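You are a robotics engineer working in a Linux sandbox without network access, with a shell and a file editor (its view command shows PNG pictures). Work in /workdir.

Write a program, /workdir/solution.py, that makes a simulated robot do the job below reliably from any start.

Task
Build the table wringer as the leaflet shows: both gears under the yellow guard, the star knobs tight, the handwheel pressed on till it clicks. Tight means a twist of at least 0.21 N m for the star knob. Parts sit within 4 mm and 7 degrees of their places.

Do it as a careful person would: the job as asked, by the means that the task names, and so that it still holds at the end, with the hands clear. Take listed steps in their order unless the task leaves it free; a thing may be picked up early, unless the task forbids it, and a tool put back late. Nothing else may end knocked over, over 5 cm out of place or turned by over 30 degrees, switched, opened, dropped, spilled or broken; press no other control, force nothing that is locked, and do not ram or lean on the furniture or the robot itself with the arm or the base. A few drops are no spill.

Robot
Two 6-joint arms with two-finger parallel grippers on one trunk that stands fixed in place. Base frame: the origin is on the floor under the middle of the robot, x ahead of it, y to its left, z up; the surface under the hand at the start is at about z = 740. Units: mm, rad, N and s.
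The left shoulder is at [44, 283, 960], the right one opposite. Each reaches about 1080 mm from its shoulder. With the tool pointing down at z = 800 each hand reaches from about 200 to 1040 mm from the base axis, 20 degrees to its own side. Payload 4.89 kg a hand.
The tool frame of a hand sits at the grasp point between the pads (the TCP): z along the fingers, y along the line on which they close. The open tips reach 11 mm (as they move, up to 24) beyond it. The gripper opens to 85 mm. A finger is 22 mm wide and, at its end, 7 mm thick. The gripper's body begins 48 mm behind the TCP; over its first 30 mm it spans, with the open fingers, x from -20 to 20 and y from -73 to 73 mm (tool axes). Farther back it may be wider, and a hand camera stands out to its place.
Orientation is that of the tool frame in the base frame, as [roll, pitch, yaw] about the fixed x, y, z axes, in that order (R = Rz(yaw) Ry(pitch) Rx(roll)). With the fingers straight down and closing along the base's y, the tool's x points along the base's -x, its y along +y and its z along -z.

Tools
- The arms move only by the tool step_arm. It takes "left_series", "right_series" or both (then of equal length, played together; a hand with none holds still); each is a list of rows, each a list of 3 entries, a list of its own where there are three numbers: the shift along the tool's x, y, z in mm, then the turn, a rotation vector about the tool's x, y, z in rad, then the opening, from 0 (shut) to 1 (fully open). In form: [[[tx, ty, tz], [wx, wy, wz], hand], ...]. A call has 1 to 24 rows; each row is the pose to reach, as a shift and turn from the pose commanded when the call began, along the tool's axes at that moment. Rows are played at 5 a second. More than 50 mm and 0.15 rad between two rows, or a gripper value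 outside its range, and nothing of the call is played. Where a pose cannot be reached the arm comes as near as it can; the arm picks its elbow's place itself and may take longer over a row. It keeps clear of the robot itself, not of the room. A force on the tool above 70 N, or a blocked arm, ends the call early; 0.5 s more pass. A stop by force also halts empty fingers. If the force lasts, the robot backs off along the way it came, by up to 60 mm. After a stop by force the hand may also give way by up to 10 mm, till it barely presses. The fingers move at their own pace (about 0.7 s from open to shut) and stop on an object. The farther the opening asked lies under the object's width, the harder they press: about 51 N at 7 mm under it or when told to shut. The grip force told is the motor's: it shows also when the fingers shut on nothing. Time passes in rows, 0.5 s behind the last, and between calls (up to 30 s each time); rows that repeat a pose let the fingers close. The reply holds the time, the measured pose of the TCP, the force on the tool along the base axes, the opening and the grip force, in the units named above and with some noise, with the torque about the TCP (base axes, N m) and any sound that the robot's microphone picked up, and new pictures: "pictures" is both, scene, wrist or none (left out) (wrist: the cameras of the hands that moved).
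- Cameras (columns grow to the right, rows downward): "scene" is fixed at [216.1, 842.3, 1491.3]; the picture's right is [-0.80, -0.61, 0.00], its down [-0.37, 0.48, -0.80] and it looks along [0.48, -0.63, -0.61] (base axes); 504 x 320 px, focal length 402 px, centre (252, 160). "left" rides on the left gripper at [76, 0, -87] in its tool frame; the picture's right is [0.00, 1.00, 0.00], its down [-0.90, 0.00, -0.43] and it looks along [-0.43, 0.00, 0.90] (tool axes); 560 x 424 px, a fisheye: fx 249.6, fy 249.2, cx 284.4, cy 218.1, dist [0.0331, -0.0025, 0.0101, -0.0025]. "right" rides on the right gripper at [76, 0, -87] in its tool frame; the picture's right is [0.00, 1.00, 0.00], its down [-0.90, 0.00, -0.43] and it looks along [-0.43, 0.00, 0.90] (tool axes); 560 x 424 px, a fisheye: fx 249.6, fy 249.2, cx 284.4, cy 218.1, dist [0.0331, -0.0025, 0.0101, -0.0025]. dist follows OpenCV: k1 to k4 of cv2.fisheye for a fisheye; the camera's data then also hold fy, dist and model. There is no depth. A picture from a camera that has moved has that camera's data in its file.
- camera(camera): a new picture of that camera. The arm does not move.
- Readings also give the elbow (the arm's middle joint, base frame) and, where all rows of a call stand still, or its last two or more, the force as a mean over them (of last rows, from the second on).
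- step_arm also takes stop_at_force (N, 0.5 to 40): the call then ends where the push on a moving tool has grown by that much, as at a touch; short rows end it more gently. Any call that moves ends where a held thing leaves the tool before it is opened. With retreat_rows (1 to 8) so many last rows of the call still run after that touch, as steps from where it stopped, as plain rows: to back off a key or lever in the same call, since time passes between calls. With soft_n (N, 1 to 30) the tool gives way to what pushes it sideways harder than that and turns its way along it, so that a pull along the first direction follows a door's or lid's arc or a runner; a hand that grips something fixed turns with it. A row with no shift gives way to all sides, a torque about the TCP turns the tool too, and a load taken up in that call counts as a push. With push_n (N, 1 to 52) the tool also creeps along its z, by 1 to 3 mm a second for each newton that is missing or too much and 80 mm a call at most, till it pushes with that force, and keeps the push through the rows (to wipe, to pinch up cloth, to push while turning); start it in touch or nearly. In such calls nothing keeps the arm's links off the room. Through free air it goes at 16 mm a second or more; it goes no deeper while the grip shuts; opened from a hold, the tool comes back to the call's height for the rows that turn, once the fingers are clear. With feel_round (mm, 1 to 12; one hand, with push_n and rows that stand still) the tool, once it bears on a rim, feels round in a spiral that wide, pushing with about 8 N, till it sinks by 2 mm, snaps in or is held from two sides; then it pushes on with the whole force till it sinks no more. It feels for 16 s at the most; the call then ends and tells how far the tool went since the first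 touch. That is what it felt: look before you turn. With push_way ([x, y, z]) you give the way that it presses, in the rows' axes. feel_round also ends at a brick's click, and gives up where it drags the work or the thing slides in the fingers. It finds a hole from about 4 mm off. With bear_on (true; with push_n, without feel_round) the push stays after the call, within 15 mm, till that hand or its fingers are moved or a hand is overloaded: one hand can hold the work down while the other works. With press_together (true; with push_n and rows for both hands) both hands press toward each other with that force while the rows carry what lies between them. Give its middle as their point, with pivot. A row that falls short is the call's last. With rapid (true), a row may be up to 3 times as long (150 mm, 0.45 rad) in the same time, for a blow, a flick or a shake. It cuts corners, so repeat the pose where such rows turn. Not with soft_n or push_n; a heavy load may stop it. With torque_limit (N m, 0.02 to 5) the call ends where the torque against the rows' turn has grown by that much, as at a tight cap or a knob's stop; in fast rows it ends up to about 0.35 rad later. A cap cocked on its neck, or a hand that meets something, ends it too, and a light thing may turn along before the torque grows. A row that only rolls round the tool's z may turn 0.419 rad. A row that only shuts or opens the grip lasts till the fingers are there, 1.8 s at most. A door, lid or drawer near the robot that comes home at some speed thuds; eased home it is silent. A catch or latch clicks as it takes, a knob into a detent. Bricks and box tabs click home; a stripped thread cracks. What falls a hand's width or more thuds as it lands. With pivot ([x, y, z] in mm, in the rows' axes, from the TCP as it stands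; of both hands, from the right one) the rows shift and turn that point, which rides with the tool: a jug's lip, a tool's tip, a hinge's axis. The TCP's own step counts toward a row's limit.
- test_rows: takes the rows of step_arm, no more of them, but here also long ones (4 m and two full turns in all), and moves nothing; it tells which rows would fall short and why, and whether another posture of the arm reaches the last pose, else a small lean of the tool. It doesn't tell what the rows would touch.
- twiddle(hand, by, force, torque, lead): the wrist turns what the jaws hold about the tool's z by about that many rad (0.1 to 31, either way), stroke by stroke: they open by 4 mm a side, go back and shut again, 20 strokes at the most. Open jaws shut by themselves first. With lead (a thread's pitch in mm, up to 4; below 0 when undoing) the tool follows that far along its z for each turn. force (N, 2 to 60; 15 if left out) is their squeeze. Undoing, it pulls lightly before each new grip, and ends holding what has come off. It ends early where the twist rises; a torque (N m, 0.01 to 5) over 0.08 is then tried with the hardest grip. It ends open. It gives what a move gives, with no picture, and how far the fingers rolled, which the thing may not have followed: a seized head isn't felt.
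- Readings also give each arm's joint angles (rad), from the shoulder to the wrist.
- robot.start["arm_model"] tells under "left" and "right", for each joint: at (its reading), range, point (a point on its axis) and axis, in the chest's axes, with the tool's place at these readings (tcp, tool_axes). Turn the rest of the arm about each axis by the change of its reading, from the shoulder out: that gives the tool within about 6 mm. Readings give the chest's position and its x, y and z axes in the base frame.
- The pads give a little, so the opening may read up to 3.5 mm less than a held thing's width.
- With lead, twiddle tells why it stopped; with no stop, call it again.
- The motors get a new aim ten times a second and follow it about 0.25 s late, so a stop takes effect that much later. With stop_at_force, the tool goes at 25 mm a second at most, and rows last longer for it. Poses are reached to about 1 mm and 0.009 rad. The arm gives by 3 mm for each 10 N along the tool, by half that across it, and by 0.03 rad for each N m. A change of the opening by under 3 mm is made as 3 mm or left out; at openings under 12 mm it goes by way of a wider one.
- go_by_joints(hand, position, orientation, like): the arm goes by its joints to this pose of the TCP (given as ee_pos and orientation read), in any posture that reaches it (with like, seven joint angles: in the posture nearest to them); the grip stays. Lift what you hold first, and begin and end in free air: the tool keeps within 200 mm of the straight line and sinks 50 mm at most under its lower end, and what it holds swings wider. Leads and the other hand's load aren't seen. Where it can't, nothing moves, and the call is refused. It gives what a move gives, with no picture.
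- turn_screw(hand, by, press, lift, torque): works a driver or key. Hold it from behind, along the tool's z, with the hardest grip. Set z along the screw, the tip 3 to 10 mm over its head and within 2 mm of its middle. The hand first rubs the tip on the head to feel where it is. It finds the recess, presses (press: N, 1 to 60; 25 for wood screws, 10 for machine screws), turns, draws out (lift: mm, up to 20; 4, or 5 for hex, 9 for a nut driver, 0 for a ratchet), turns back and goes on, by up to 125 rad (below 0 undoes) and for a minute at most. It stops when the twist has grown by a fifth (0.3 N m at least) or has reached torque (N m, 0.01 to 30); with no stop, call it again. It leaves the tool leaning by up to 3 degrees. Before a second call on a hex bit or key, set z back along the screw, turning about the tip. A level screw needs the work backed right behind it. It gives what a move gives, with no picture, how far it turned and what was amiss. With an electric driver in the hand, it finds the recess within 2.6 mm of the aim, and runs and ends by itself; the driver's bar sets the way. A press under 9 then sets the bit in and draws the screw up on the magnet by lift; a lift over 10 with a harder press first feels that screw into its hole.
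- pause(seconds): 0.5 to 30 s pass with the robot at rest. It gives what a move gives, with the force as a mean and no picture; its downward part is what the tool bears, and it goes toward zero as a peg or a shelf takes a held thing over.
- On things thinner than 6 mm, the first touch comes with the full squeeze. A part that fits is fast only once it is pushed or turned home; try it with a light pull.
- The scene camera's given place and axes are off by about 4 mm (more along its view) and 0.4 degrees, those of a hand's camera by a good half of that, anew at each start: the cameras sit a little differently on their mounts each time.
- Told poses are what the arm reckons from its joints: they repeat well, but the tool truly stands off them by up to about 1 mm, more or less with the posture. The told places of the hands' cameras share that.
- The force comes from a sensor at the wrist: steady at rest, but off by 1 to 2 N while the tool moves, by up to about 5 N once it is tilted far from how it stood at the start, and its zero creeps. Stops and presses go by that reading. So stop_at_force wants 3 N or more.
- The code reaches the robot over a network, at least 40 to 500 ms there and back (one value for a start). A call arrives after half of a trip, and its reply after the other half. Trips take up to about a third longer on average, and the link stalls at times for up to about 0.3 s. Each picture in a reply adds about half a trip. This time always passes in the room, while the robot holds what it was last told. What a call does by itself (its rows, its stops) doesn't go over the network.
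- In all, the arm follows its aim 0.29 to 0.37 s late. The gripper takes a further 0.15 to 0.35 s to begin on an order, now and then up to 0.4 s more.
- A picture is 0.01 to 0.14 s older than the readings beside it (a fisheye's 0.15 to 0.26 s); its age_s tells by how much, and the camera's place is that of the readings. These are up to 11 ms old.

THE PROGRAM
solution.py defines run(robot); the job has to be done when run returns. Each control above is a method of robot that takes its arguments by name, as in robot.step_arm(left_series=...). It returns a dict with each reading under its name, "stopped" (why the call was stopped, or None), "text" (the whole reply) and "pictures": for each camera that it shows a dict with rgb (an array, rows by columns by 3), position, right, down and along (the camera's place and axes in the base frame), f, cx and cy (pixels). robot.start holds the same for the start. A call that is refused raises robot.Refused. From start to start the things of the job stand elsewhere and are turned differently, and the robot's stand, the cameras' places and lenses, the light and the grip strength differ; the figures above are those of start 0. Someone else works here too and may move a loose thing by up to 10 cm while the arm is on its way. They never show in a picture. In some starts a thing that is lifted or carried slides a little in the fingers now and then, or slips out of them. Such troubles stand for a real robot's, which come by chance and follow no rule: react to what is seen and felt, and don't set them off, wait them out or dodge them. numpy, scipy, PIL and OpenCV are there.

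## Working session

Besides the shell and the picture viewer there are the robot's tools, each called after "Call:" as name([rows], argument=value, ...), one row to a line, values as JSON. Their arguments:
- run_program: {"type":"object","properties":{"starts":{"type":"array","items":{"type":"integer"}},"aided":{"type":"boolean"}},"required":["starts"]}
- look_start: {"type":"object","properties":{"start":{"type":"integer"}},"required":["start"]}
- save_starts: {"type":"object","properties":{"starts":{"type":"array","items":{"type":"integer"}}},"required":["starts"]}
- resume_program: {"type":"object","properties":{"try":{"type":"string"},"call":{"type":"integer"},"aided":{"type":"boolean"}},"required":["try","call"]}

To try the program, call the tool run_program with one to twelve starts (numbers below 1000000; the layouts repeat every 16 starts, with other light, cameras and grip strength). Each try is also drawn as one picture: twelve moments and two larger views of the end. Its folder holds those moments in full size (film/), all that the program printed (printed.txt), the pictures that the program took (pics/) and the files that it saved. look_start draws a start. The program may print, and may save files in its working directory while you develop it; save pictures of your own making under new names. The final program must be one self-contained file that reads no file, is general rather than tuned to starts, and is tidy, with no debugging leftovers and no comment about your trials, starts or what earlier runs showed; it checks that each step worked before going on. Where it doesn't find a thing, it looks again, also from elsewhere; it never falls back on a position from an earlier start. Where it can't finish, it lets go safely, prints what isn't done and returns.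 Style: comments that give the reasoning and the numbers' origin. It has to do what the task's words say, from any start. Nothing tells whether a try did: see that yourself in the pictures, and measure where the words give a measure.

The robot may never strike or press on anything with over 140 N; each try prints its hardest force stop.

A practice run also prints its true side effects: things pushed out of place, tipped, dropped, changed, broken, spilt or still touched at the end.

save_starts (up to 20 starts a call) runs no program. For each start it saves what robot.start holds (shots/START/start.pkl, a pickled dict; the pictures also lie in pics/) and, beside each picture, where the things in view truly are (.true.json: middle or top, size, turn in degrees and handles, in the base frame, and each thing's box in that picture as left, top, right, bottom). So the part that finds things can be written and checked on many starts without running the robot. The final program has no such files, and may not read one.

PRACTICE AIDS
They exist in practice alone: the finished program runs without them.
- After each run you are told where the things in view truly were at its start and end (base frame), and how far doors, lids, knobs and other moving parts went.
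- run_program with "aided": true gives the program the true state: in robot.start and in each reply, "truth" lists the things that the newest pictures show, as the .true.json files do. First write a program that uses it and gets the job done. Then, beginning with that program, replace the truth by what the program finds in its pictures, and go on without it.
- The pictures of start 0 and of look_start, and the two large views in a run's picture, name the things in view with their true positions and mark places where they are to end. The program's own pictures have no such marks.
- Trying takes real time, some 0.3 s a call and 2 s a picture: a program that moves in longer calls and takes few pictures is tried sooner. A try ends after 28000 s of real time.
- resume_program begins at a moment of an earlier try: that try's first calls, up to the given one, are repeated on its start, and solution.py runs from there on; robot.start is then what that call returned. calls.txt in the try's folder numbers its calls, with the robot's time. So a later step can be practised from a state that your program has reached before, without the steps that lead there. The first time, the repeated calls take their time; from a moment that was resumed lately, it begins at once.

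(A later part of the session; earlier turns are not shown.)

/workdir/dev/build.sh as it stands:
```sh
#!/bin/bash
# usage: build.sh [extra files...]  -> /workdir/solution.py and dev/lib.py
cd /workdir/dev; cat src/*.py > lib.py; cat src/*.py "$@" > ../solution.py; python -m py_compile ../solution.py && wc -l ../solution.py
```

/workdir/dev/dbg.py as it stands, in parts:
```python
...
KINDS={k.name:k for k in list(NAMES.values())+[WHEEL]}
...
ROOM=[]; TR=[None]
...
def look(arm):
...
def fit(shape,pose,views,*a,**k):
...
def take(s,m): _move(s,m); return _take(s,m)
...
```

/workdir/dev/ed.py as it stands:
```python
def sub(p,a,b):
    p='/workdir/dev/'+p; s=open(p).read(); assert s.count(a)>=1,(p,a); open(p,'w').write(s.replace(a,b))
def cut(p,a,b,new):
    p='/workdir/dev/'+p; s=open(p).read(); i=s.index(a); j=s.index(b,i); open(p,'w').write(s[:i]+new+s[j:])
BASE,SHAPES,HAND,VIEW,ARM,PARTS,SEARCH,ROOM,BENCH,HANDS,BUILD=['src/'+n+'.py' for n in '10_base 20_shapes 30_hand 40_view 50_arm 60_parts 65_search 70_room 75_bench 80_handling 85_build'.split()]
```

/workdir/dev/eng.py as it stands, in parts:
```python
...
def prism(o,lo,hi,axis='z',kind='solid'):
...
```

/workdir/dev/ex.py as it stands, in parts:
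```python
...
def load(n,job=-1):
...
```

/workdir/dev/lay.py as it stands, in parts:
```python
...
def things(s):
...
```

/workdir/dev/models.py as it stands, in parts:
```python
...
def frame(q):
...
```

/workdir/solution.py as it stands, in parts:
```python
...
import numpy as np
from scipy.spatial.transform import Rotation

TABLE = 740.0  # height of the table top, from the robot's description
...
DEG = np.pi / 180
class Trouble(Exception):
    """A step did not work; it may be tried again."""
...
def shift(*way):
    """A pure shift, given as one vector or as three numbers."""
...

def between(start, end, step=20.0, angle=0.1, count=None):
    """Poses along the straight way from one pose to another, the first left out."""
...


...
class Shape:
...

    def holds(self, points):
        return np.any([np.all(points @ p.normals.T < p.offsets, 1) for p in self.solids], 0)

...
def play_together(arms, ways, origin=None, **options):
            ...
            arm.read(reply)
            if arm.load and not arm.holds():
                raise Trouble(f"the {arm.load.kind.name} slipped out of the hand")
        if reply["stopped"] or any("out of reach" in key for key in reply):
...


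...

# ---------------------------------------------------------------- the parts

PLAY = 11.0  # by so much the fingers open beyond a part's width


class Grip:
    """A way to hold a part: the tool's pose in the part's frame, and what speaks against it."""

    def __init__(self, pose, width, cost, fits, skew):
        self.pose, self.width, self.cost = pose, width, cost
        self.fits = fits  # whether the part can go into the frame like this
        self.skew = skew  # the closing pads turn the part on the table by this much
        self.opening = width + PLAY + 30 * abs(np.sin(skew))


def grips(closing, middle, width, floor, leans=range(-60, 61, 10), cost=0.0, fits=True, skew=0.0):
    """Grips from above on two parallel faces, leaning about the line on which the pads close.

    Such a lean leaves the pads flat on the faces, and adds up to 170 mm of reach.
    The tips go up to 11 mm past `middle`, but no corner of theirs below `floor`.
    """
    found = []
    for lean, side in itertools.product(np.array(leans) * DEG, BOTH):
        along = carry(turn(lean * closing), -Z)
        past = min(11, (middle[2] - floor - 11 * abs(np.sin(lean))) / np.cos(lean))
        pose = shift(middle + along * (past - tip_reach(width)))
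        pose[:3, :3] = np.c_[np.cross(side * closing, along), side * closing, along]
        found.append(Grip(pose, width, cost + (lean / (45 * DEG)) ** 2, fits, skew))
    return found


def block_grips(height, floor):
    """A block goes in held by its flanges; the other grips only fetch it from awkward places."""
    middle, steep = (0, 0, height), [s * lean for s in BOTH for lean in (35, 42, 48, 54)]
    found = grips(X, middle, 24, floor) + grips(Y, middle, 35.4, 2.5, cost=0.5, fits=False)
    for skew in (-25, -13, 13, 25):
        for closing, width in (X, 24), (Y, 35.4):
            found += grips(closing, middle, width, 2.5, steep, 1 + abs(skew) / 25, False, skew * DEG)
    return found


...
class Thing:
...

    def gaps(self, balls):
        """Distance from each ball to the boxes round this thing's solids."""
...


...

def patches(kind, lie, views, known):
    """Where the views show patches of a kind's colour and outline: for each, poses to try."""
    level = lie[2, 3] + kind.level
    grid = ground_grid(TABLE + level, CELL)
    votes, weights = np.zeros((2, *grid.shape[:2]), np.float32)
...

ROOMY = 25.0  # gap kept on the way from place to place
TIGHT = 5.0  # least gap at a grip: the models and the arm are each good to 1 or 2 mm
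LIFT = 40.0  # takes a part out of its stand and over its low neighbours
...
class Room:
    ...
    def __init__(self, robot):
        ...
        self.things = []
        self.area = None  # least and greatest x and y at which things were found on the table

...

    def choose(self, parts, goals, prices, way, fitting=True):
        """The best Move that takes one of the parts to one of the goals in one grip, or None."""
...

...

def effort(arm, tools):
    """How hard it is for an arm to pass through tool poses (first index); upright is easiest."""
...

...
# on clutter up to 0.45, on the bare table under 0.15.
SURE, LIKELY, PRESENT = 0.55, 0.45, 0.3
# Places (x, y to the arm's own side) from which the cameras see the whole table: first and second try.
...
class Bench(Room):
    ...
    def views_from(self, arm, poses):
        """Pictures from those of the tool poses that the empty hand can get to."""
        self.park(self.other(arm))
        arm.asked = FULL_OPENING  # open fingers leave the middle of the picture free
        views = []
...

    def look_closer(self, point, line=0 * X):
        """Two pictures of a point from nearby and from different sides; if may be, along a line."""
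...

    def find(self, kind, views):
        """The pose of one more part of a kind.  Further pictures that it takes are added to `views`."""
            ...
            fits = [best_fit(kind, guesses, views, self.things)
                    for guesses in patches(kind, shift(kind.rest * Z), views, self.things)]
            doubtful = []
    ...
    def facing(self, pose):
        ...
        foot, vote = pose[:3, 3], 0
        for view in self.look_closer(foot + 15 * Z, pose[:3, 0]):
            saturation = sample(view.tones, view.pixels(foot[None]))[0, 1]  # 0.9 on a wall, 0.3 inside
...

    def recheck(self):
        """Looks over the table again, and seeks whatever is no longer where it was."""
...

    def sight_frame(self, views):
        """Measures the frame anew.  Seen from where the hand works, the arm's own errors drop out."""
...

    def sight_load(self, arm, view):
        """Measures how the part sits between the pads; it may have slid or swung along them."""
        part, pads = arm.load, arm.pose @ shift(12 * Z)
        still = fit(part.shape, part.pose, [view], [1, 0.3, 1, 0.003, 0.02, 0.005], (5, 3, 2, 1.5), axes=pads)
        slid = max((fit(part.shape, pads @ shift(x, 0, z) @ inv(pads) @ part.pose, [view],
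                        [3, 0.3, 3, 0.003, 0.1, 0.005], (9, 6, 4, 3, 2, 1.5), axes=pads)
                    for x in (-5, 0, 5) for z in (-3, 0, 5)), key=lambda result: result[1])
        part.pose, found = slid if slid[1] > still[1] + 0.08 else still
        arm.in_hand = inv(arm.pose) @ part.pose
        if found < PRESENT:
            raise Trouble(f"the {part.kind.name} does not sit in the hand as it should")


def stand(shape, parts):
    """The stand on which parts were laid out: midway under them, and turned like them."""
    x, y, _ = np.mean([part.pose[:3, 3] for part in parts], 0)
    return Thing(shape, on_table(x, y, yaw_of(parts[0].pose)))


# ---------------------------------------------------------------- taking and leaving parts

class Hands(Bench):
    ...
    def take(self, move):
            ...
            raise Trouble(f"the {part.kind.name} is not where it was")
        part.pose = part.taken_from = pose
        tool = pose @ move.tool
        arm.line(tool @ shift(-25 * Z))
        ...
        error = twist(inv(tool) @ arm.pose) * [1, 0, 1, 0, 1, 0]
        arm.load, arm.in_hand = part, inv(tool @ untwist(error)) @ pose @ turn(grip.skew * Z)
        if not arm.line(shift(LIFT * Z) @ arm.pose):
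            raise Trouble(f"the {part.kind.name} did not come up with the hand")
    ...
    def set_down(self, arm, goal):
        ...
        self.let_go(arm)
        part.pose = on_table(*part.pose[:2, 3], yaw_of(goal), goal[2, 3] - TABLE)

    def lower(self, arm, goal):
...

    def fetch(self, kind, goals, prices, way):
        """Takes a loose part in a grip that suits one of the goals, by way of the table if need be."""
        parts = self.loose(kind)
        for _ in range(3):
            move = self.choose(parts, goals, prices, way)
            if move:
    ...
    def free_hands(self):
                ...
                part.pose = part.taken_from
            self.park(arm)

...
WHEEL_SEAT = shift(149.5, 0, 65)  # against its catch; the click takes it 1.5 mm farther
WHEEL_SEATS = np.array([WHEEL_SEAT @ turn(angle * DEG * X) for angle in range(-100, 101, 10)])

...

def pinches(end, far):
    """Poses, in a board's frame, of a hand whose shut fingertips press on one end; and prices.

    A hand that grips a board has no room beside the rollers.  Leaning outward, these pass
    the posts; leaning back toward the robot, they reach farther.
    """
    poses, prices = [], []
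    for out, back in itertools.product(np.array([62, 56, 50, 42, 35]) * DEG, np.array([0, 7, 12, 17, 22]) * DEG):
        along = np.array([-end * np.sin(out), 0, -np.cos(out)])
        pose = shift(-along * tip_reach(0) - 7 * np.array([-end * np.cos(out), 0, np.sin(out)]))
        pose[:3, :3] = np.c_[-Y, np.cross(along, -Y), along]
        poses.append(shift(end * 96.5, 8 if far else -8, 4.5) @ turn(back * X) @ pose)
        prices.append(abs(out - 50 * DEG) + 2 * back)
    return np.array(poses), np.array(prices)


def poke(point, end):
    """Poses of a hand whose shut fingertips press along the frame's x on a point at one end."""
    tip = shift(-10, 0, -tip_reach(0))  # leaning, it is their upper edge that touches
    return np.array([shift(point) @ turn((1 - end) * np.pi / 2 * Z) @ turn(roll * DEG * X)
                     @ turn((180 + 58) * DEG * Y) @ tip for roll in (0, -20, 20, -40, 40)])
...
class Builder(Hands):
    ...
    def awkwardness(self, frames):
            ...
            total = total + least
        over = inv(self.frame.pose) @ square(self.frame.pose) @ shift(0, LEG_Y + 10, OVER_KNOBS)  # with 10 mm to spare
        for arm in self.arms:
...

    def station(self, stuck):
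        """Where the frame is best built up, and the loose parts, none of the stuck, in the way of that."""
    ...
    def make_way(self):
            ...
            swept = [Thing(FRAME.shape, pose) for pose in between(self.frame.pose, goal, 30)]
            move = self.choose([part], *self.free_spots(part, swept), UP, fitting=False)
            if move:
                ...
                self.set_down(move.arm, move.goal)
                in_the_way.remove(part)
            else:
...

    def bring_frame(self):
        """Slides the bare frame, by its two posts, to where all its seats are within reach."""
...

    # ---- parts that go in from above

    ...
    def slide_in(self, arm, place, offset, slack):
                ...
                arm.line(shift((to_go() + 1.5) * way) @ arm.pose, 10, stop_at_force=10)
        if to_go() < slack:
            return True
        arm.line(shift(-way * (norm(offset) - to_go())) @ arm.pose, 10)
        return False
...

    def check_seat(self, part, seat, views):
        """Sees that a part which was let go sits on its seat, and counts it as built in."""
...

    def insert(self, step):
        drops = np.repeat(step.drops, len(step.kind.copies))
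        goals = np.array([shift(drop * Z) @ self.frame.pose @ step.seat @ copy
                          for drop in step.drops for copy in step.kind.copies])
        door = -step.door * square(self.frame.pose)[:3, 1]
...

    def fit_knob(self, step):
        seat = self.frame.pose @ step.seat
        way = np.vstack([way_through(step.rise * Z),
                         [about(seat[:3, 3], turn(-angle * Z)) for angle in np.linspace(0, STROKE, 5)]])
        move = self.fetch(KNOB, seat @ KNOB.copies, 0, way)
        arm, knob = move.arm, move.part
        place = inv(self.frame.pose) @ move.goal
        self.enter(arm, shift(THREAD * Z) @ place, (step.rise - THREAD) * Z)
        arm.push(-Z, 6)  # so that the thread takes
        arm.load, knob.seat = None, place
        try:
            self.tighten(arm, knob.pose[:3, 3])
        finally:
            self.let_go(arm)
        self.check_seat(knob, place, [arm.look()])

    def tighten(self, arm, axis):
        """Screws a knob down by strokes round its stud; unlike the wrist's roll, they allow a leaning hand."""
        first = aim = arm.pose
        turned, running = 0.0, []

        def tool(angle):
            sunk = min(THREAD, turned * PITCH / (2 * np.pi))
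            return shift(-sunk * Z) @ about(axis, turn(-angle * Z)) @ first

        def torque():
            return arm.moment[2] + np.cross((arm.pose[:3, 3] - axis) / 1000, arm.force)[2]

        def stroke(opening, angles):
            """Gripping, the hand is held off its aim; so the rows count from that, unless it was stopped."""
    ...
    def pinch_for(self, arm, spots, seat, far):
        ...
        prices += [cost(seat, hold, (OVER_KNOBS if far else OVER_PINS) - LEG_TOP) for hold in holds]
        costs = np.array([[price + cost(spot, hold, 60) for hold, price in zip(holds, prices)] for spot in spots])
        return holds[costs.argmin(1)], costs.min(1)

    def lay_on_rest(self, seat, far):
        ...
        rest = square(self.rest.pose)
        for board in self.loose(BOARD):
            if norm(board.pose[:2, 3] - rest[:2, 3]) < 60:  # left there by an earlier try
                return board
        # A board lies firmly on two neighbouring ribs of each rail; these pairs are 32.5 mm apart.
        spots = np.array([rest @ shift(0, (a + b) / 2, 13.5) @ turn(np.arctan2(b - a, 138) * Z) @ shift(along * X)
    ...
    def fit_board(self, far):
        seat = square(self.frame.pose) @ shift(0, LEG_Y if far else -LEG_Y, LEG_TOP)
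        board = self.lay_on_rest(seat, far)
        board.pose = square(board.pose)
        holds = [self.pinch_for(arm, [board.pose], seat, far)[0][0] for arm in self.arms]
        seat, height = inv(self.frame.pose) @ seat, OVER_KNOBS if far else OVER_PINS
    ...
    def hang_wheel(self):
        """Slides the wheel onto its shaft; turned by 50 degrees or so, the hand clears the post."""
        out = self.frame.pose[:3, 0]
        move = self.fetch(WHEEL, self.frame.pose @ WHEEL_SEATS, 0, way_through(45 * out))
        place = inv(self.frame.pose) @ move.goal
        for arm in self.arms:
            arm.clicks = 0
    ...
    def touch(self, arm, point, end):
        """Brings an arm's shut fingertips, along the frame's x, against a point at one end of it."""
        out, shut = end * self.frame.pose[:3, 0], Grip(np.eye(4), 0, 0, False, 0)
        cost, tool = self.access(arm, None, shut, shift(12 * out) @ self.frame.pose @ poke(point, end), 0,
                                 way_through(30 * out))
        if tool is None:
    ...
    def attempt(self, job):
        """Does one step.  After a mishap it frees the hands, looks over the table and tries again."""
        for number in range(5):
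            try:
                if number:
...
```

```bash
cd /workdir/dev; cat > e.py <<'E'
from ed import *
sub(BASE,"from scipy.spatial.transform import Rotation","from scipy import ndimage\nfrom scipy.spatial.transform import Rotation")
sub(BASE,'''def between(''','''def tilt(start, end):
    """The least turn that takes one direction into another."""
    axis = np.cross(start, end)
    return turn(np.arctan2(norm(axis), np.dot(start, end)) * (unit(axis) if norm(axis) > 1e-9 else X))


def between(''')
sub(SHAPES,'''    def holds(self, points):''','''    def underside(self, pose):
        """The height of its lowest point."""
        return min(carry(pose, prism.corners)[:, 2].min() for prism in self.solids)

    def holds(self, points):''')
# ---- parts
s=open('/workdir/dev/'+PARTS).read()
open('/workdir/dev/'+PARTS,'w').write('''

# ---------------------------------------------------------------- the parts

PLAY = 11.0  # by so much the fingers open beyond a part's width
ROOMY = 25.0  # gap kept on the way from place to place


class Thing:
    """Something that stands in the room."""

    colours = ("wood",)  # that of the stands

    def __init__(self, shape, pose):
        self.shape, self.pose = shape, pose

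    @property
    def middle(self):
        return carry(self.pose, self.shape.middle)

    @property
    def balls(self):
        return carry_balls(self.pose, self.shape.balls)

    def gaps(self, balls):
        """Distance from each ball to the boxes round this thing's solids."""
        middles, radii = carry(inv(self.pose), balls[..., :3]), balls[..., 3]
        gaps = box_distance(middles, self.shape.low, self.shape.high) - radii
        near, boxes = gaps < ROOMY, self.shape.boxes
        gaps[near] = box_distance(middles[near][:, None], boxes[:, 0], boxes[:, 1]).min(1) - radii[near]
        return gaps


class Part(Thing):
    def __init__(self, kind, pose):
        super().__init__(kind.shape, pose)
        self.kind = kind
        self.colours = (kind.colour, *kind.mark[1:])
        self.taken_from = pose  # where it last stood by itself
        self.hints = []  # poses at which to look first, while it is not sure where it is
        self.seat = None  # its pose in the frame, once it is built in


def box_distance(points, low, high):
    return norm(np.maximum(0, np.maximum(low - points, points - high)))


class Grip:
    """A way to hold a part: the tool's pose in the part's frame, and what speaks against it."""

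    def __init__(self, pose, width=0.0, cost=0.0, fits=True, skew=0.0):
        self.pose, self.width, self.cost = pose, width, cost
        self.fits = fits  # whether the part can go into the frame like this
        self.skew = skew  # the closing pads turn the part on the table by this much
        self.opening = width + PLAY + 30 * abs(np.sin(skew))

    def moved(self, motion, cost):
        return Grip(motion @ self.pose, self.width, self.cost + cost, self.fits)


def astride(closing, middle, width, lean, past):
    """The two tool poses whose pads close on two parallel faces, with the tips `past` a point.

    They lean about the line on which the pads close, which leaves these flat on the faces.
    """
    along = carry(turn(lean * closing), -Z)
    poses = np.array([shift(middle + along * (past - tip_reach(width)))] * 2)
    poses[:, :3, :3] = [np.c_[np.cross(side * closing, along), side * closing, along] for side in BOTH]
    return poses


def grips(closing, middle, width, floor, leans=range(-60, 61, 10), cost=0.0, fits=True, skew=0.0):
    """Grips from above; a lean adds up to 170 mm of reach.

    The tips go up to 11 mm past `middle`, but no corner of theirs below `floor`.
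    """
    return [Grip(pose, width, cost + (lean / (45 * DEG)) ** 2, fits, skew)
            for lean in np.array(leans) * DEG
            for pose in astride(closing, middle, width, lean,
                                min(11, (middle[2] - floor - 11 * abs(np.sin(lean))) / np.cos(lean)))]


def spare_grips(closing, middle, width, leans=range(-180, 180, 15)):
    """Grips from every side, deep and shallow, for a part that has fallen."""
    return [Grip(pose, width, 4 - past / 8, False) for lean in leans for past in (9, 4, -1)
            for pose in astride(closing, middle, width, lean * DEG, past)]


def block_grips(height, floor):
    """A block goes in held by its flanges; the other grips only fetch it from awkward places."""
    middle, steep = (0, 0, height), [s * lean for s in BOTH for lean in (35, 42, 48, 54)]
    found = grips(X, middle, 24, floor) + grips(Y, middle, 35.4, 2.5, cost=0.5, fits=False)
    for closing, width in (X, 24), (Y, 35.4):
        found += spare_grips(closing, middle, width)
        for skew in (-25, -13, 13, 25):
            found += grips(closing, middle, width, 2.5, steep, 1 + abs(skew) / 25, False, skew * DEG)
    return found


def plank_grips(height, width, floor, places, price):
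    """Across a long part; the farther from its middle, the more it hangs."""
    return ([grip for x in places for grip in grips(Y, (x, 0, height), width, floor, cost=abs(x) / price)]
            + [grip for x in (-45, 0, 45)
               for grip in spare_grips(Y, (x, 0, height), width, range(-60, 61, 20))])


def guard_grips():
    return (grips(Y, (-2, 0, 77), 52, 55) + spare_grips(Y, (0, 0, 75), 52) + spare_grips(Y, (0, 0, 14), 52)
            + [grip for y in (-17, 17) for grip in grips(X, (0, y, 75), 24, 55, cost=1, fits=False)
               + spare_grips(X, (0, y, 75), 24)])


def knob_grips():
    """The less the hand leans, the truer it feels the twist."""
    middle = (0, 0, 12.5)
    return ([grip for lean in range(-30, 31, 10)
             for grip in grips(Y, middle, KNOB_WIDTH, 4, [lean], abs(lean) / 20)]
            + grips(Y, middle, KNOB_WIDTH, 4, fits=False) + spare_grips(Y, middle, KNOB_WIDTH))


def wheel_grips():
    """By the rim, best at the top as it is laid out; by the handle, if it has fallen flat."""
    handle = shift(28, 36, -2)
    return ([grip.moved(turn(angle * DEG * X), min(3, abs(angle) / 40)) for angle in range(-40, 221, 20)
             for grip in grips(X, (0, 0, 36), 13.4, 25, [0])]
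            + [grip.moved(handle @ turn(angle * DEG * X) @ turn(np.pi / 2 * Y), 3)
               for angle in range(0, 180, 20) for grip in grips(Y, (0, 0, 0), 13, -14, (-50, -35, 35, 50))])


class Kind:
    """What all parts of one sort share.

    `stands` and `falls` name directions of the part that may point down: with the first it can be
    put on the table, best of all with the very first; with the others it may happen to land.
    """

    def __init__(self, name, shape, colour, count, holds, level, order=1, axis=Z, rest=0.0, mark=(),
                 stands=(-Z,), falls=()):
        self.name, self.shape, self.colour, self.count = name, shape, colour, count
        self.level = level  # height over its origin of the outline that shows best from above
        self.rest = rest  # height of its origin over the table as it is laid out
        self.mark = mark  # a point and its colour, which tell one end from the other
        self.period = 2 * np.pi / (min(order, 6) if axis is Z else 1)  # of its look from above
        self.copies = np.array([turn(axis * 2 * np.pi * i / order) for i in range(order)])
        self.long = shape.size.max() > 150
        turns = [tilt(down, -Z) for down in (*stands, *falls)]
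        self.lies = [shift(-shape.underside(pose) * Z) @ pose for pose in turns]
        self.stands = self.lies[:len(stands)]
        itself = Thing(shape, np.eye(4))  # a hand from any side may be stopped by the part itself
        self.holds = sorted(
            (grip for grip in holds if grip.fits
             or itself.gaps(carry_balls(grip.pose, hand_balls(round(grip.opening)))).min() > 0),
            key=lambda grip: grip.cost)


KNOB_WIDTH = 31.5  # as the fingers read it, however they meet the lobes
ROUND = 24  # a round part is tried in steps of 15 degrees
FRAME = Kind("frame", frame_shape(), "green", 1, [], 12)
BRONZE = Kind("bronze block", bronze_shape(), "bronze", 2, block_grips(7, 2.5), 11, 2,
              stands=(-Z, X, Y, Z))
PAN = Kind("drip pan", pan_shape(), "steel", 1, plank_grips(10, 56, 3, range(-60, 61, 20), 50), 12, 2,
           falls=(Y, Z))
CREAM, BLUE = (Kind(colour + " roller", roller_shape(colour == "cream"), colour, 1,
                    [grip for x in (0, -25, 25, -45, 45)
                     for grip in grips(Y, (x, 0, 0), 36, -9, [0], abs(x) / 20)],
                    0, 2 * ROUND, X, 25.5, ((-139, 0, 0), "bronze"), stands=(), falls=(-Z,))
               for colour in ("cream", "blue"))
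BLACK = Kind("black block", black_shape(), "black", 2, block_grips(14, 8.5), 15, 2, stands=(-Z, X, Y),
             falls=((9.5, 0, 8.1), (0, 9.5, 13.8), (8, 0, -5), (0, 8, -5.3), Z))  # on its pin or its legs
SPRING = Kind("spring", spring_shape(), "red", 2,
              grips(Y, (0, 0, 12), 17, 4) + spare_grips(Y, (0, 0, 11), 17), 12, ROUND, falls=(X,))
GUARD = Kind("guard", guard_shape(), "yellow", 1, guard_grips(), 88, stands=(-Z, -X, X, Y, -Y), falls=(Z,))
BAR = Kind("top bar", plate_shape(250.5, 57.5, 12, [(s * POST_X, t * STUD_Y) for s in BOTH for t in BOTH]),
           "green", 1, plank_grips(7, 57.5, 2.5, (0, -20, 20), 25), 10, 2)
KNOB = Kind("star knob", knob_shape(), "black", 2, knob_grips(), 14, ROUND,
            stands=(-Z, Y, Z), falls=((0, 6.5, -7.5),))
BOARD = Kind("feed board", plate_shape(200, 58, 8, [(s * LEG_X, 0) for s in BOTH]), "wood", 2,
             plank_grips(4, 58, -0.5, (0,), 1) + grips(Y, (0, 0, 4), 58, 1, cost=1), 7, 2, rest=12.0,
             falls=(Y,))
WHEEL = Kind("handwheel", wheel_shape(), "red", 1, wheel_grips(), 0, rest=53.0, mark=((28, 36, -2), "black"),
             stands=(-X,), falls=[(87, -34, 0)] + [carry(turn(i * 30 * DEG * X), Z) for i in range(12)])
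''')
sub(ROOM,"ROOMY = 25.0  # gap kept on the way from place to place\n","")
# ---- search
s=open('/workdir/dev/'+SEARCH).read()
open('/workdir/dev/'+SEARCH,'w').write(s+'''

def unexplained(colour, view, known):
    """Mask of the pixels of a colour that no known thing accounts for."""
    mask = view.coloured(colour)
    for own in {own for thing in known for own in thing.colours}:
        if np.any(mask & view.coloured(own)):
            mask &= ~(view.coloured(own) & view.covered([thing for thing in known if own in thing.colours]))
    if colour == "steel":  # only its rims show, so the space between them is filled in
        mask &= ~view.covered(known)
        return cv2.morphologyEx(np.float32(mask), cv2.MORPH_CLOSE, np.ones((15, 15), np.uint8)) * view.clear
    return mask * view.clear


def lumps(kind, views, known, near=None):
    """Clouds of points, at any height, where the views agree on an unexplained part's colour."""
    grid = np.array([ground_grid(TABLE + height, 5.0) for height in range(4, 190, 7)])
    votes, voters = np.zeros((2, *grid.shape[:3]), np.float32)
    for view in views:
        mask = np.dstack([unexplained(kind.colour, view, known), view.clear])
        for level, pixels in enumerate(view.pixels(grid)):
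            votes[level], voters[level] = np.moveaxis(sample(mask, pixels), 2, 0) + [votes[level], voters[level]]
    score = ndimage.uniform_filter(votes / (voters + 1), (1, 3, 3))
    score *= 1 - (grid[..., 2] - TABLE) / 1000  # of the points on one sight line, the lowest is likeliest
    if near is not None:
        score *= norm(grid - near) < 25 + norm(kind.shape.size) * 0.75
    while score.max() > 0.25:
        peak = np.unravel_index(score.argmax(), score.shape)
        labels = ndimage.label(ndimage.maximum_filter(score, (1, 5, 5)) > 0.8 * score[peak])[0]
        lump = grid[(labels == labels[peak]) & (score > 0.8 * score[peak])]
        yield lump
        score[(labels == labels[peak]) | (norm(grid[..., :2] - grid[peak][:2]) < 40)] = 0


def attitudes(kind, lump):
    """Poses in which a fallen part may lie within a cloud of points."""
    middle = lump.mean(0)
    if kind.long:
        line = np.linalg.svd(lump - middle, full_matrices=False)[2][0]
        poses = [shift(slide * line) @ tilt(end * line * [1, 1, 0], end * line)
                 @ turn(np.arctan2(end * line[1], end * line[0]) * Z) @ lie
                 for lie in kind.lies for end in BOTH for slide in (0, -14, 14)]
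    else:
        poses = [turn(yaw * DEG * Z) @ lie for lie in kind.lies for yaw in range(0, 360, 30)]
    for pose in poses:
        slide = pose[:3, 3] * [1, 1, 0]
        pose[:3, 3] = middle + slide - pose[:3, :3] @ kind.shape.middle
        yield shift(max(0, TABLE - kind.shape.underside(pose)) * Z) @ pose


def free_fit(kind, guesses, views, known):
    """Fits a part that may lie anyhow; gives the best pose and the share of edges found."""
    middle = carry(guesses[0], kind.shape.middle)
    screens = [thing for thing in known if norm(thing.middle - middle) < 350]
    doubt = [6, 6, 5, 0.06, 0.06, 0.3]
    rough = sorted((fit(kind.shape, guess, views, doubt, (8, 5, 3, 2), screens) for guess in guesses),
                   key=lambda result: -result[1])
    pose, found = max((fit(kind.shape, pose, views, doubt, (5, 4, 3, 2, 1.5), screens) for pose, _ in rough[:8]),
                      key=lambda result: result[1])
    # If it nearly rests on the table in one of its lies, it does so exactly.
    up = max((lie[2, :3] for lie in kind.lies), key=lambda up: up @ pose[2, :3])
    level = about(carry(pose, kind.shape.middle), tilt(pose[:3, :3] @ up, Z)) @ pose
    flat = fit(kind.shape, shift((TABLE - kind.shape.underside(level)) * Z) @ level, views, FLAT, (3, 2, 1.5), screens)
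    return flat if flat[1] > found - 0.06 else (pose, found)
''')
sub(SEARCH,"def patches(kind, lie, views, known):","def patches(kind, views, known):")
sub(SEARCH,"    level = lie[2, 3] + kind.level\n","    lie, level = shift(kind.rest * Z), kind.rest + kind.level\n")
sub(BENCH,"patches(kind, shift(kind.rest * Z), views, self.things)","patches(kind, views, self.things)")
# ---- room
cut(ROOM,"    def choose(","def effort(",'''    def lift(self, part):
        """How far a part is raised before it is carried off: till nothing stands close beside it."""
        for height in LIFT * np.arange(1, 6):
            balls = part.balls + [0, 0, height, 0]
            if all(thing is part or thing.gaps(balls).min() > 0 for thing in self.things):
                break
        return height

    def choose(self, parts, goals, prices, way, fitting=True):
        """The best Move that takes one of the parts to one of the goals in one grip, or None."""
        best, ups = None, [way_through(self.lift(part) * Z) for part in parts]
        holds = [grip for grip in parts[0].kind.holds if grip.fits or not fitting]
        for grip, arm, (part, up) in itertools.product(holds, self.arms, zip(parts, ups)):
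            cost = grip.cost + self.tried[arm, grip]
            limit = (best.cost if best else np.inf) - cost
            if limit <= 0 or (grip.skew and part.pose[2, 2] < 0.99):
                continue
            held = part.pose @ turn(grip.skew * Z)
            taking, start = self.access(arm, part, grip, held @ part.kind.copies, 0, up, limit)
            if taking < limit:
                leaving, goal = self.access(arm, part, grip, goals, prices, way, limit - taking)
                if taking + leaving < limit:
                    best = Move(cost + taking + leaving, part, arm, grip,
                                inv(part.pose) @ start @ grip.pose, goal @ inv(start) @ held)
        return best

    def free_spots(self, part, lie, keep_out=()):
        """Poses on the table where a part has room round it, and a price for how little."""
        # The table is known to be there, and clear, only among the things found on it.
        (near, right), (far, left) = self.area
        spots = np.array([on_table(x, y, yaw) for x in np.arange(near + 15, far, 30)
                          for y in np.arange(right + 15, left, 30) for yaw in np.arange(24) * 15 * DEG])
        foot = carry_balls(lie, part.shape.balls)
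        balls = carry_balls(spots, foot[foot[:, 2] < 20] + [0, 0, 0, 5])
        gaps = ROOMY * np.all((balls[..., :2] > self.area[0]) & (balls[..., :2] < self.area[1]), (1, 2))
        for thing in [*self.things, *keep_out]:
            if thing is not part:
                gaps[gaps > 0] = np.minimum(gaps[gaps > 0], thing.gaps(balls[gaps > 0]).min(1))
        prices = 2 * (1 - gaps / ROOMY) + norm(spots[:, :3, 3] - part.pose[:3, 3]) / 500
        return spots[gaps > 0] @ lie, prices[gaps > 0]

    def stopover(self, part, lie, goals, prices, way, fitting=True):
        """A Move to a lie on the table from which some arm can take the part to a goal, or None."""
        spots, spot_prices = self.free_spots(part, lie)
        onward = np.full(len(spots), np.inf)
        for grip, arm in itertools.product(part.kind.holds, self.arms):
            if ((grip.fits or not fitting) and grip.cost < onward.min(initial=np.inf) + 2
                    and lie[2, :3] @ grip.pose[:3, 2] < -0.45):  # the hand comes from above
                leaving, _ = self.access(arm, part, grip, goals, prices, way)
                onward = np.minimum(onward, grip.cost + leaving + effort(arm, spots[None] @ grip.pose))
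        for _ in range(8):  # so far only the reach was weighed, not the room for the next grip
            move = self.choose([part], spots, onward + spot_prices, UP, fitting=False)
            if not move:
                break
            now, part.pose = part.pose, move.goal
            suits, part.pose = self.choose([part], goals, prices, way, fitting), now
            if suits:
                return move
            onward[norm(spots[:, :3, 3] - move.goal[:3, 3]) < 35] = np.inf
        return None

    def move_aside(self, part, keep_out):
        """A Move that takes a part to any spot clear of some things, or None."""
        for lie in part.kind.stands:
            move = self.choose([part], *self.free_spots(part, lie, keep_out), UP, fitting=False)
            if move:
                return move
        return None


''')
sub(ROOM,"        self.area = None ","        self.tried = collections.Counter()  # a price on the grips of a step's earlier tries\n        self.area = None ")
# ---- bench
cut(BENCH,"    def look_closer(","    def find(",'''    def look_closer(self, point, count=2, line=0 * X):
        """Pictures of a point from nearby and from different sides; if may be, along a line."""
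        sight = unit([-0.26, 0, 0.97])  # in the tool frame: near the picture's middle, clear of the fingers
        options = []
        for arm, far, lean, side in itertools.product(
                self.arms, (200, 250, 300, 360), (-15, 0, 20, 40), (-90, -60, -30, 0, 30, 60, 90)):
            pose = (shift(point) @ turn(side * DEG * Z) @ turn(-lean * DEG * Y) @ DOWN
                    @ shift(-CAMERA_AT - far * sight))
            eye, cost = carry(pose, CAMERA_AT), arm.strain(pose) + far / 100 + abs(side) / 200
            # Parts not yet found may stand anywhere; but for the frame none is over 100 mm high.
            if (cost < np.inf and pose[2, 3] > TABLE + 135
                    and self.gaps(arm, arm.joints(pose)[None], FULL_OPENING, alone=True)[0] > ROOMY):
                hidden = any(thing.shape.hides(carry(inv(thing.pose), point[None]),
                                               carry(inv(thing.pose), eye))[0] for thing in self.things)
                options.append((cost + 3 * hidden - 5 * abs(unit(eye - point) @ line), arm, pose, eye))
        views = []
        for _, arm, pose, eye in sorted(options, key=lambda option: option[0]):
            if len(views) < count and all(unit(eye - point) @ unit(view.eye - point) < np.cos(32 * DEG)
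                                          for view in views):
                views += self.views_from(arm, [pose])
        return views

''')
sub(BENCH,"self.look_closer(foot + 15 * Z, pose[:3, 0])","self.look_closer(foot + 15 * Z, line=pose[:3, 0])")
cut(BENCH,"    def recheck(","    def sight_frame(",'''    def seek(self, part, views):
        """The pose of a part that fell or was moved: it may lie anyhow and on anything."""
        kind, inspected, best = part.kind, [], (None, 0)

        def places():
            for hint in part.hints:
                if best_fit(kind, [hint], views, self.things)[1] >= SURE:
                    yield carry(hint, kind.shape.middle)
            for lump in itertools.islice(lumps(kind, views, self.things), 2):
                yield lump.mean(0)
            yield from (carry(hint, kind.shape.middle) for hint in part.hints[:1])
            views.extend(self.overview(LOOKOUTS[1]))
            for lump in itertools.islice(lumps(kind, views, self.things), 4):
                yield lump.mean(0)

        for place in places():
            if all(norm(place - point) > 40 for point in inspected):
                inspected.append(place)
                close = self.look_closer(place, 3)
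                guesses = [pose for lump in itertools.islice(lumps(kind, close, self.things, place), 2)
                           for pose in attitudes(kind, lump)]
                guesses += [hint for hint in part.hints if norm(carry(hint, kind.shape.middle) - place) < 80]
                if guesses:
                    best = max(best, free_fit(kind, guesses, close, self.things), key=lambda result: result[1])
                views += close
                if best[1] >= SURE:
                    break
        if best[1] < LIKELY:
            raise Trouble(f"the {kind.name} was not found again")
        return best[0]

    def recheck(self):
        """Looks over the table again, and seeks whatever may no longer be where it was."""
        views = self.overview(LOOKOUTS[0])
        for part in [self.frame] + self.loose():
            if not part.hints:
                pose, found = best_fit(part.kind, [part.pose], views, self.besides(part))
                part.pose, part.hints = (pose, []) if found >= LIKELY else (part.pose, [part.pose])
        lost = [part for part in [self.frame] + self.loose() if part.hints]
        self.things = [thing for thing in self.things if thing not in lost]
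        try:
            while lost:
                part = lost[0]
                part.pose = self.find(FRAME, views) if part is self.frame else self.seek(part, views)
                part.hints = []
                self.things.append(lost.pop(0))
                self.place_frame(self.frame.pose)
        finally:
            self.things += lost

''')
cut(BENCH,"    def sight_load(","def stand(",'''    def sight_load(self, arm, view):
        """Measures how the part sits between the pads; it may have slid down them, or swung.

        One camera cannot tell distance well, so other ways of moving are all but ruled out.
        """
        part, closing = arm.load, arm.pose[:3, 1]
        pads, level = shift(carry(arm.pose, 12 * Z)), unit(np.cross(closing, Z + 1e-3))
        pads[:3, :3] = np.c_[level, closing, np.cross(level, closing)]
        swing = min(0.25, 12 / part.shape.size.max())  # moves its ends about as far as the fit looks
        still = fit(part.shape, part.pose, [view], [1, 0.3, 1, 0.003, 0.02, 0.005], (5, 3, 2, 1.5), axes=pads)
        slid = max((fit(part.shape, pads @ shift(z * Z) @ turn(i * swing * Y) @ inv(pads) @ part.pose, [view],
                        [1, 0.3, 3, 0.003, swing / 2, 0.005], (8, 5, 3, 2, 1.5), axes=pads)
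                    for z in (-7, 0, 4) for i in range(-2, 3)), key=lambda result: result[1])
        part.pose, found = slid if slid[1] > still[1] + 0.12 else still
        arm.in_hand = inv(arm.pose) @ part.pose
        if found < ABSENT:
            raise Trouble(f"the {part.kind.name} does not sit in the hand as it should")


''')
sub(BENCH,"SURE, LIKELY, PRESENT = 0.55, 0.45, 0.3","SURE, LIKELY, PRESENT, ABSENT = 0.55, 0.45, 0.3, 0.18")
# ---- handling
sub(HANDS,'''        self.park(self.other(arm))
        arm.asked''','''        self.tried[arm, grip] += 0.5
        part.hints = [part.pose]  # till it is safely put down again
        self.park(self.other(arm))
        arm.asked''')
sub(HANDS,'''        arm.load, arm.in_hand = part, inv(tool @ untwist(error)) @ pose @ turn(grip.skew * Z)
        if not arm.line(shift(LIFT * Z) @ arm.pose):''','''        arm.load, arm.in_hand = part, inv(tool @ untwist(error)) @ pose @ turn(grip.skew * Z)
        if not arm.line(shift(self.lift(part) * Z) @ arm.pose):''')
sub(HANDS,'''        part.pose = on_table(*part.pose[:2, 3], yaw_of(goal), goal[2, 3] - TABLE)
''','''        part.pose, part.hints = shift(*(part.pose - goal)[:2, 3], 0) @ goal, []

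    def shuffle(self, move):
        self.take(move)
        self.set_down(move.arm, move.goal)
''')
cut(HANDS,"    def fetch(","            self.park(arm)",'''    def preparations(self, parts, goals, prices, way):
        """Moves (or None) after which some grip may take a part to a goal; the most direct first."""
        stands = parts[0].kind.stands
        if stands:
            yield min(filter(None, (self.stopover(part, stands[0], goals, prices, way) for part in parts)),
                      key=lambda move: move.cost, default=None)
        for part in parts:
            if stands and part.pose[2, :3] @ stands[0][2, :3] < 0.95:  # a grip turns it by a quarter at most
                spots, spot_prices = self.free_spots(part, stands[0])
                for lie in stands[1:]:
                    yield self.stopover(part, lie, spots[::7], spot_prices[::7], UP, fitting=False)
        for part in parts:
            for thing in sorted(self.loose(), key=lambda thing: thing.gaps(part.balls).min()):
                if thing.gaps(part.balls).min() < 40 and not thing.kind.rest:  # the part itself comes first
                    yield self.move_aside(thing, [other.widened(60) for other in self.besides(thing)
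                                                  if other.gaps(thing.balls).min() < 40])

    def fetch(self, kind, goals, prices, way):
        """Takes a loose part in a grip that suits one of the goals, by way of the table if need be."""
        parts = self.loose(kind)
        for _ in range(5):
            move = self.choose(parts, goals, prices, way)
            if move:
                self.take(move)
                return move
            move = next(filter(None, self.preparations(parts, goals, prices, way)), None)
            if not move:
                break
            self.shuffle(move)
        raise Trouble(f"no grip brings a {kind.name} to its place")

    def free_hands(self):
        """Puts back whatever is still held, and gets both arms out of the way."""
        for arm in sorted(self.arms, key=lambda arm: arm.load is None):
            part = arm.load
            if part and arm.holds():
                self.travel(arm, shift(LIFT * Z) @ part.taken_from @ inv(arm.in_hand))
                self.lower(arm, part.taken_from)
            elif part:  # it fell from about here
                part.hints.insert(0, shift((TABLE - part.shape.underside(part.pose)) * Z) @ part.pose)
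            if part:
                self.let_go(arm)
                self.things.remove(part)
                part.pose = part.taken_from
                self.things.append(part)
''')
sub(HANDS,'''                self.things.remove(part)
                part.pose = part.taken_from
                self.things.append(part)
''','''                part.pose = part.taken_from
''')
sub(PARTS,'''    def gaps(self, balls):''','''    def widened(self, margin):
        """A box round it, with a margin."""
        return Thing(Shape([box(*zip(self.shape.low - margin, self.shape.high + margin))], 100), self.pose)

    def gaps(self, balls):''')
# ---- arm
sub(ARM,'''            if arm.load and not arm.holds():
                raise''','''            if arm.load and not arm.holds():  # the grip may only have faltered
                arm.read(arm.robot.pause(seconds=1))
            if arm.load and not arm.holds():
                raise''')
# ---- build
cut(BUILD,"def pinches(","def poke(",'''def pinches(end, far):
    """Poses, in a board's frame, of a hand whose shut fingertips press on one end; and prices.

    A hand that grips a board has no room beside the rollers.  Leaning outward, these pass the
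    posts.  They reach farther leaning back toward the robot, and farther still swung round
    toward it, but then only the near corner of the tips touches.
    """
    poses, prices = [], []
    turns = [(0, 0), (7, 0), (12, 0), (17, 0)] + [(0, 10), (7, 10), (0, 20), (7, 20)] * far
    for out, (back, swing) in itertools.product(np.array([62, 56, 50, 42, 35]) * DEG, np.array(turns) * DEG):
        along = np.array([-end * np.sin(out), 0, -np.cos(out)])
        pose = shift(-along * tip_reach(0) - 7 * np.array([-end * np.cos(out), 0, np.sin(out)]))
        pose[:3, :3] = np.c_[-Y, np.cross(along, -Y), along]
        lean = about(-11 * Y * (swing > 0), turn(-end * swing * Z) @ turn(back * X))
        poses.append(shift(end * 96.5, 8 if far else -8, 4.5) @ lean @ pose)
        prices.append(abs(out - 50 * DEG) + 2 * back + swing + 0.5 * (swing > 0))
    return np.array(poses), np.array(prices)


''')
cut(BUILD,"        over = inv(self.frame.pose) @ square","    def station(",'''        seat = inv(self.frame.pose) @ square(self.frame.pose) @ shift(0, LEG_Y, LEG_TOP)
        way = seat @ way_through((OVER_KNOBS - LEG_TOP) * Z)
        built = [bare] + [Thing(step.kind.shape, step.seat) for step in STEPS + KNOB_STEPS]
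        for arm in self.arms:  # the far board, with 10 mm to spare
            holds, prices = pinches(arm.sense, True)
            prices += [nearness(np.array([thing.gaps(carry_balls(way @ hold, hand_balls(0))) for thing in built]))
                       for hold in holds]
            tools = frames[None, :, None] @ way[-1] @ shift(10 * Y) @ holds
            total += (effort(arm, tools) + prices).min(1, initial=9)
        return total

''')
cut(BUILD,"            move = self.choose([part], *self.free_spots","                in_the_way.remove",'''            move = self.move_aside(part, swept)
            if move:
                self.shuffle(move)
''')
cut(BUILD,"    def bring_frame(","    # ---- parts that go in from above",'''    def drag_frame(self, goal):
        """Slides the bare frame by its two posts."""
        frames = np.vstack([[self.frame.pose], between(self.frame.pose, goal, 30)])
        holds, wide = [self.post_grip(arm, frames) for arm in self.arms], POST_WIDTH + 20
        for arm in self.arms:
            if norm(arm.pose[:3, 3] - self.frame.middle) > 250:
                self.park(arm)
        for arm, hold in zip(self.arms, holds):
            arm.asked = wide
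            self.travel(arm, self.frame.pose @ hold @ shift(-60 * Z))
        self.sight_frame([arm.look() for arm in self.arms])
        start = on_table(*self.frame.pose[:2, 3], yaw_of(self.frame.pose))
        try:
            if not self.both([between(arm.pose, start @ hold, count=4) for arm, hold in zip(self.arms, holds)],
                             wide, stop_at_force=12):
                raise Trouble("the fingers met something at the frame's posts")
            self.both([[arm.pose] for arm in self.arms], 0)
            if not all(arm.holds() for arm in self.arms):
                raise Trouble("the fingers missed the frame's posts")
            lead = shift(4 * unit(goal[:3, 3] - start[:3, 3]))  # arms and pads give that much
            self.both([between(start, lead @ goal, 10, 0.03) @ hold for hold in holds], 0)
            reached = np.mean([arm.pose @ inv(hold) for arm, hold in zip(self.arms, holds)], 0)
            self.place_frame(on_table(*reached[:2, 3], yaw_of(reached)))
        finally:
            self.both([[arm.pose] for arm in self.arms], wide)
            self.both([between(arm.pose, arm.pose @ shift(-60 * Z), count=3) for arm in self.arms], wide)
        self.sight_frame([arm.look() for arm in self.arms])

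    def bring_frame(self):
        """Brings the frame to where all its seats are within reach."""
        goal = self.make_way()
        for leeway in 6, 6, 15:
            if norm(self.frame.pose[:2, 3] - goal[:2, 3]) < leeway:
                return
            self.drag_frame(goal)
        raise Trouble("the frame does not slide along")

''')
sub(BUILD,'''        if to_go() < slack:
            return True
''','''        if to_go() < slack and norm(np.cross(goal[:3, 3] - arm.load.pose[:3, 3], way)) < 5:
            return True
''')
sub(BUILD,'''        for _ in range(3):
            self.bring_over''','''        arm.load.hints.append(self.frame.pose @ place)
        for _ in range(3):
            self.bring_over''')
cut(BUILD,"    def check_seat(","    def insert(",'''    def sits(self, part, views):
        """Whether pictures show a part where it should be, rather than jammed higher up or gone."""
        fits = [fit(part.shape, shift(up * Z) @ part.pose, views, [1.5, 1.5, 2, 0.02, 0.02, 0.02],
                    (5, 3, 2, 1.5), self.besides(part)) for up in (0, 7, 14)]
        pose, found = fits[0]
        return (found > max(ABSENT, fits[1][1] - 0.1, fits[2][1] - 0.1)
                and norm(carry(pose, part.shape.middle) - part.middle) < 4)

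    def check_seat(self, part, seat, views):
        """Sees that a part which was let go sits on its seat, and counts it as built in."""
        part.pose = self.frame.pose @ seat
        if not self.sits(part, views):
            views = self.look_closer(part.middle + part.shape.size * Z / 2)
            self.sight_frame(views)
            part.pose = self.frame.pose @ seat
            if not self.sits(part, views):
                part.hints = [part.pose]
                raise Trouble(f"the {part.kind.name} does not sit on its seat")
        part.seat, part.hints = seat, []

    def fell_into_place(self, kind, seats):
        """Whether a part that slipped has landed on one of some seats; if so it counts as built in."""
        for part, seat in itertools.product(self.loose(kind), seats):
            off = twist(inv(self.frame.pose @ seat) @ part.pose)
            if norm(off[:3]) < 3 and norm(off[3:] * (1 - kind.spins)) < 5 * DEG:
                part.seat = seat
                return True
        return False

''')
sub(PARTS,"        self.long = ","        self.spins = axis * (order >= ROUND)  # the axis about which any turn is as good\n        self.long = ")
sub(BUILD,'''    def insert(self, step):
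''','''    def insert(self, step):
        if self.fell_into_place(step.kind, step.seat @ step.kind.copies):
            return
''')
cut(BUILD,"    def fit_knob(","    def tighten(",'''    def fit_knob(self, step):
        """Sets a knob on its stud and screws it down; a further try goes on with the screwing."""
        seat = self.frame.pose @ step.seat
        knob = next((thing for thing in self.things if getattr(thing, "kind", None) is KNOB
                     and thing.seat is not None and norm(thing.pose[:3, 3] - seat[:3, 3]) < 10), None)
        strokes = [about(seat[:3, 3], turn(-angle * Z)) for angle in np.linspace(0, STROKE, 5)]
        way = np.vstack([way_through(step.rise * Z), strokes])
        if knob:
            move = self.choose([knob], seat @ KNOB.copies, 0, way)
            if not move:
                raise Trouble("no hand gets at the star knob")
            arm, tool = move.arm, shift(3 * Z) @ move.goal @ move.tool
            arm.asked = move.grip.opening
            self.travel(arm, arm.behind(tool))
            arm.line(tool, stop_at_force=10)
        else:
            move = self.fetch(KNOB, seat @ KNOB.copies, 0, way)
            arm, knob = move.arm, move.part
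            place = inv(self.frame.pose) @ move.goal
            self.enter(arm, shift(THREAD * Z) @ place, (step.rise - THREAD) * Z)
            arm.push(-Z, 6)  # so that the thread takes
            arm.load, knob.seat, knob.hints = None, place, []
        try:
            self.tighten(arm, knob.pose[:3, 3])
        finally:
            self.let_go(arm)
            self.place_frame(self.frame.pose)

''')
sub(BUILD,'''        costs = np.array([[price + cost(spot, hold, 60) for hold, price in zip(holds, prices)] for spot in spots])
''','''        costs = np.array([[price + cost(spot, hold, 60) if price < np.inf else price
                           for hold, price in zip(holds, prices)] for spot in spots])
''')
cut(BUILD,"        for board in self.loose(BOARD):\n            if norm(board.pose","        # A board lies firmly",'''        for board in self.loose(BOARD):  # an earlier try may have left one there
            x, y, z = carry(inv(rest), board.pose[:3, 3])
            if (abs(x) < 30 and abs(y) < 45 and abs(z - 13.5) < 3 and board.pose[2, 2] > 0.998
                    and all(self.pinch_for(arm, [square(board.pose)], seat, far)[1] < np.inf for arm in self.arms)):
                return board
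''')
sub(BUILD,'''        board = self.lay_on_rest(seat, far)
        board.pose = square(board.pose)
''','''        if self.fell_into_place(BOARD, inv(self.frame.pose) @ seat @ BOARD.copies):
            return
        board = self.lay_on_rest(seat, far)
        board.pose = square(board.pose)
        board.hints = [board.pose, seat]
''')
sub(BUILD,"for angle in range(-100, 101, 10)])","for angle in range(0, 360, 10)])")
sub(BUILD,'''        out = self.frame.pose[:3, 0]
        move = self.fetch(WHEEL''','''        out = self.frame.pose[:3, 0]
        if self.fell_into_place(WHEEL, WHEEL_SEATS):
            return
        move = self.fetch(WHEEL''')
sub(BUILD,'''        out, shut = end * self.frame.pose[:3, 0], Grip(np.eye(4), 0, 0, False, 0)
        cost, tool = self.access(arm, None, shut, shift(12 * out) @ self.frame.pose @ poke(point, end), 0,
                                 way_through(30 * out))''','''        out = end * self.frame.pose[:3, 0]
        tools = shift(12 * out) @ self.frame.pose @ poke(point, end)
        _, tool = self.access(arm, None, Grip(np.eye(4)), tools, 0, way_through(30 * out))''')
sub(BUILD,'''        for number in range(5):
            try:''','''        self.tried.clear()
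        for number in range(6):
            try:''')
E
python e.py && ./build.sh dbg.py && cd /workdir && time python -c "
import solution as S
for k in S.KINDS.values(): print(k.name,len(k.holds),[round(l[2,3],1) for l in k.lies])"
```

```text
2280 ../solution.py
black block 468 [np.float64(0.0), np.float64(12.0), np.float64(17.7), np.float64(21.5), np.float64(25.7), np.float64(5.9), np.float64(10.3), np.float64(28.5)]
drip pan 302 [np.float64(0.0), np.float64(28.0), np.float64(16.0)]
star knob 184 [np.float64(0.0), np.float64(13.5), np.float64(18.6), np.float64(4.9)]
spring 170 [np.float64(0.0), np.float64(8.5)]
guard 558 [np.float64(0.0), np.float64(12.0), np.float64(12.0), np.float64(26.0), np.float64(26.0), np.float64(89.0)]
blue roller 10 [np.float64(18.0)]
bronze block 468 [np.float64(0.0), np.float64(12.0), np.float64(17.7), np.float64(20.0)]
top bar 182 [np.float64(0.0)]
feed board 168 [np.float64(0.0), np.float64(29.0)]
cream roller 10 [np.float64(18.0)]
frame 0 [np.float64(0.0)]
handwheel 100 [np.float64(14.9), np.float64(27.4), np.float64(44.0), np.float64(43.9), np.float64(43.9), np.float64(44.0), np.float64(43.9), np.float64(43.9), np.float64(44.0), np.float64(43.9), np.float64(43.9), np.float64(44.0), np.float64(43.9), np.float64(43.9)]
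real	0m1.290s
user	0m1.440s
sys	0m0.081s
```

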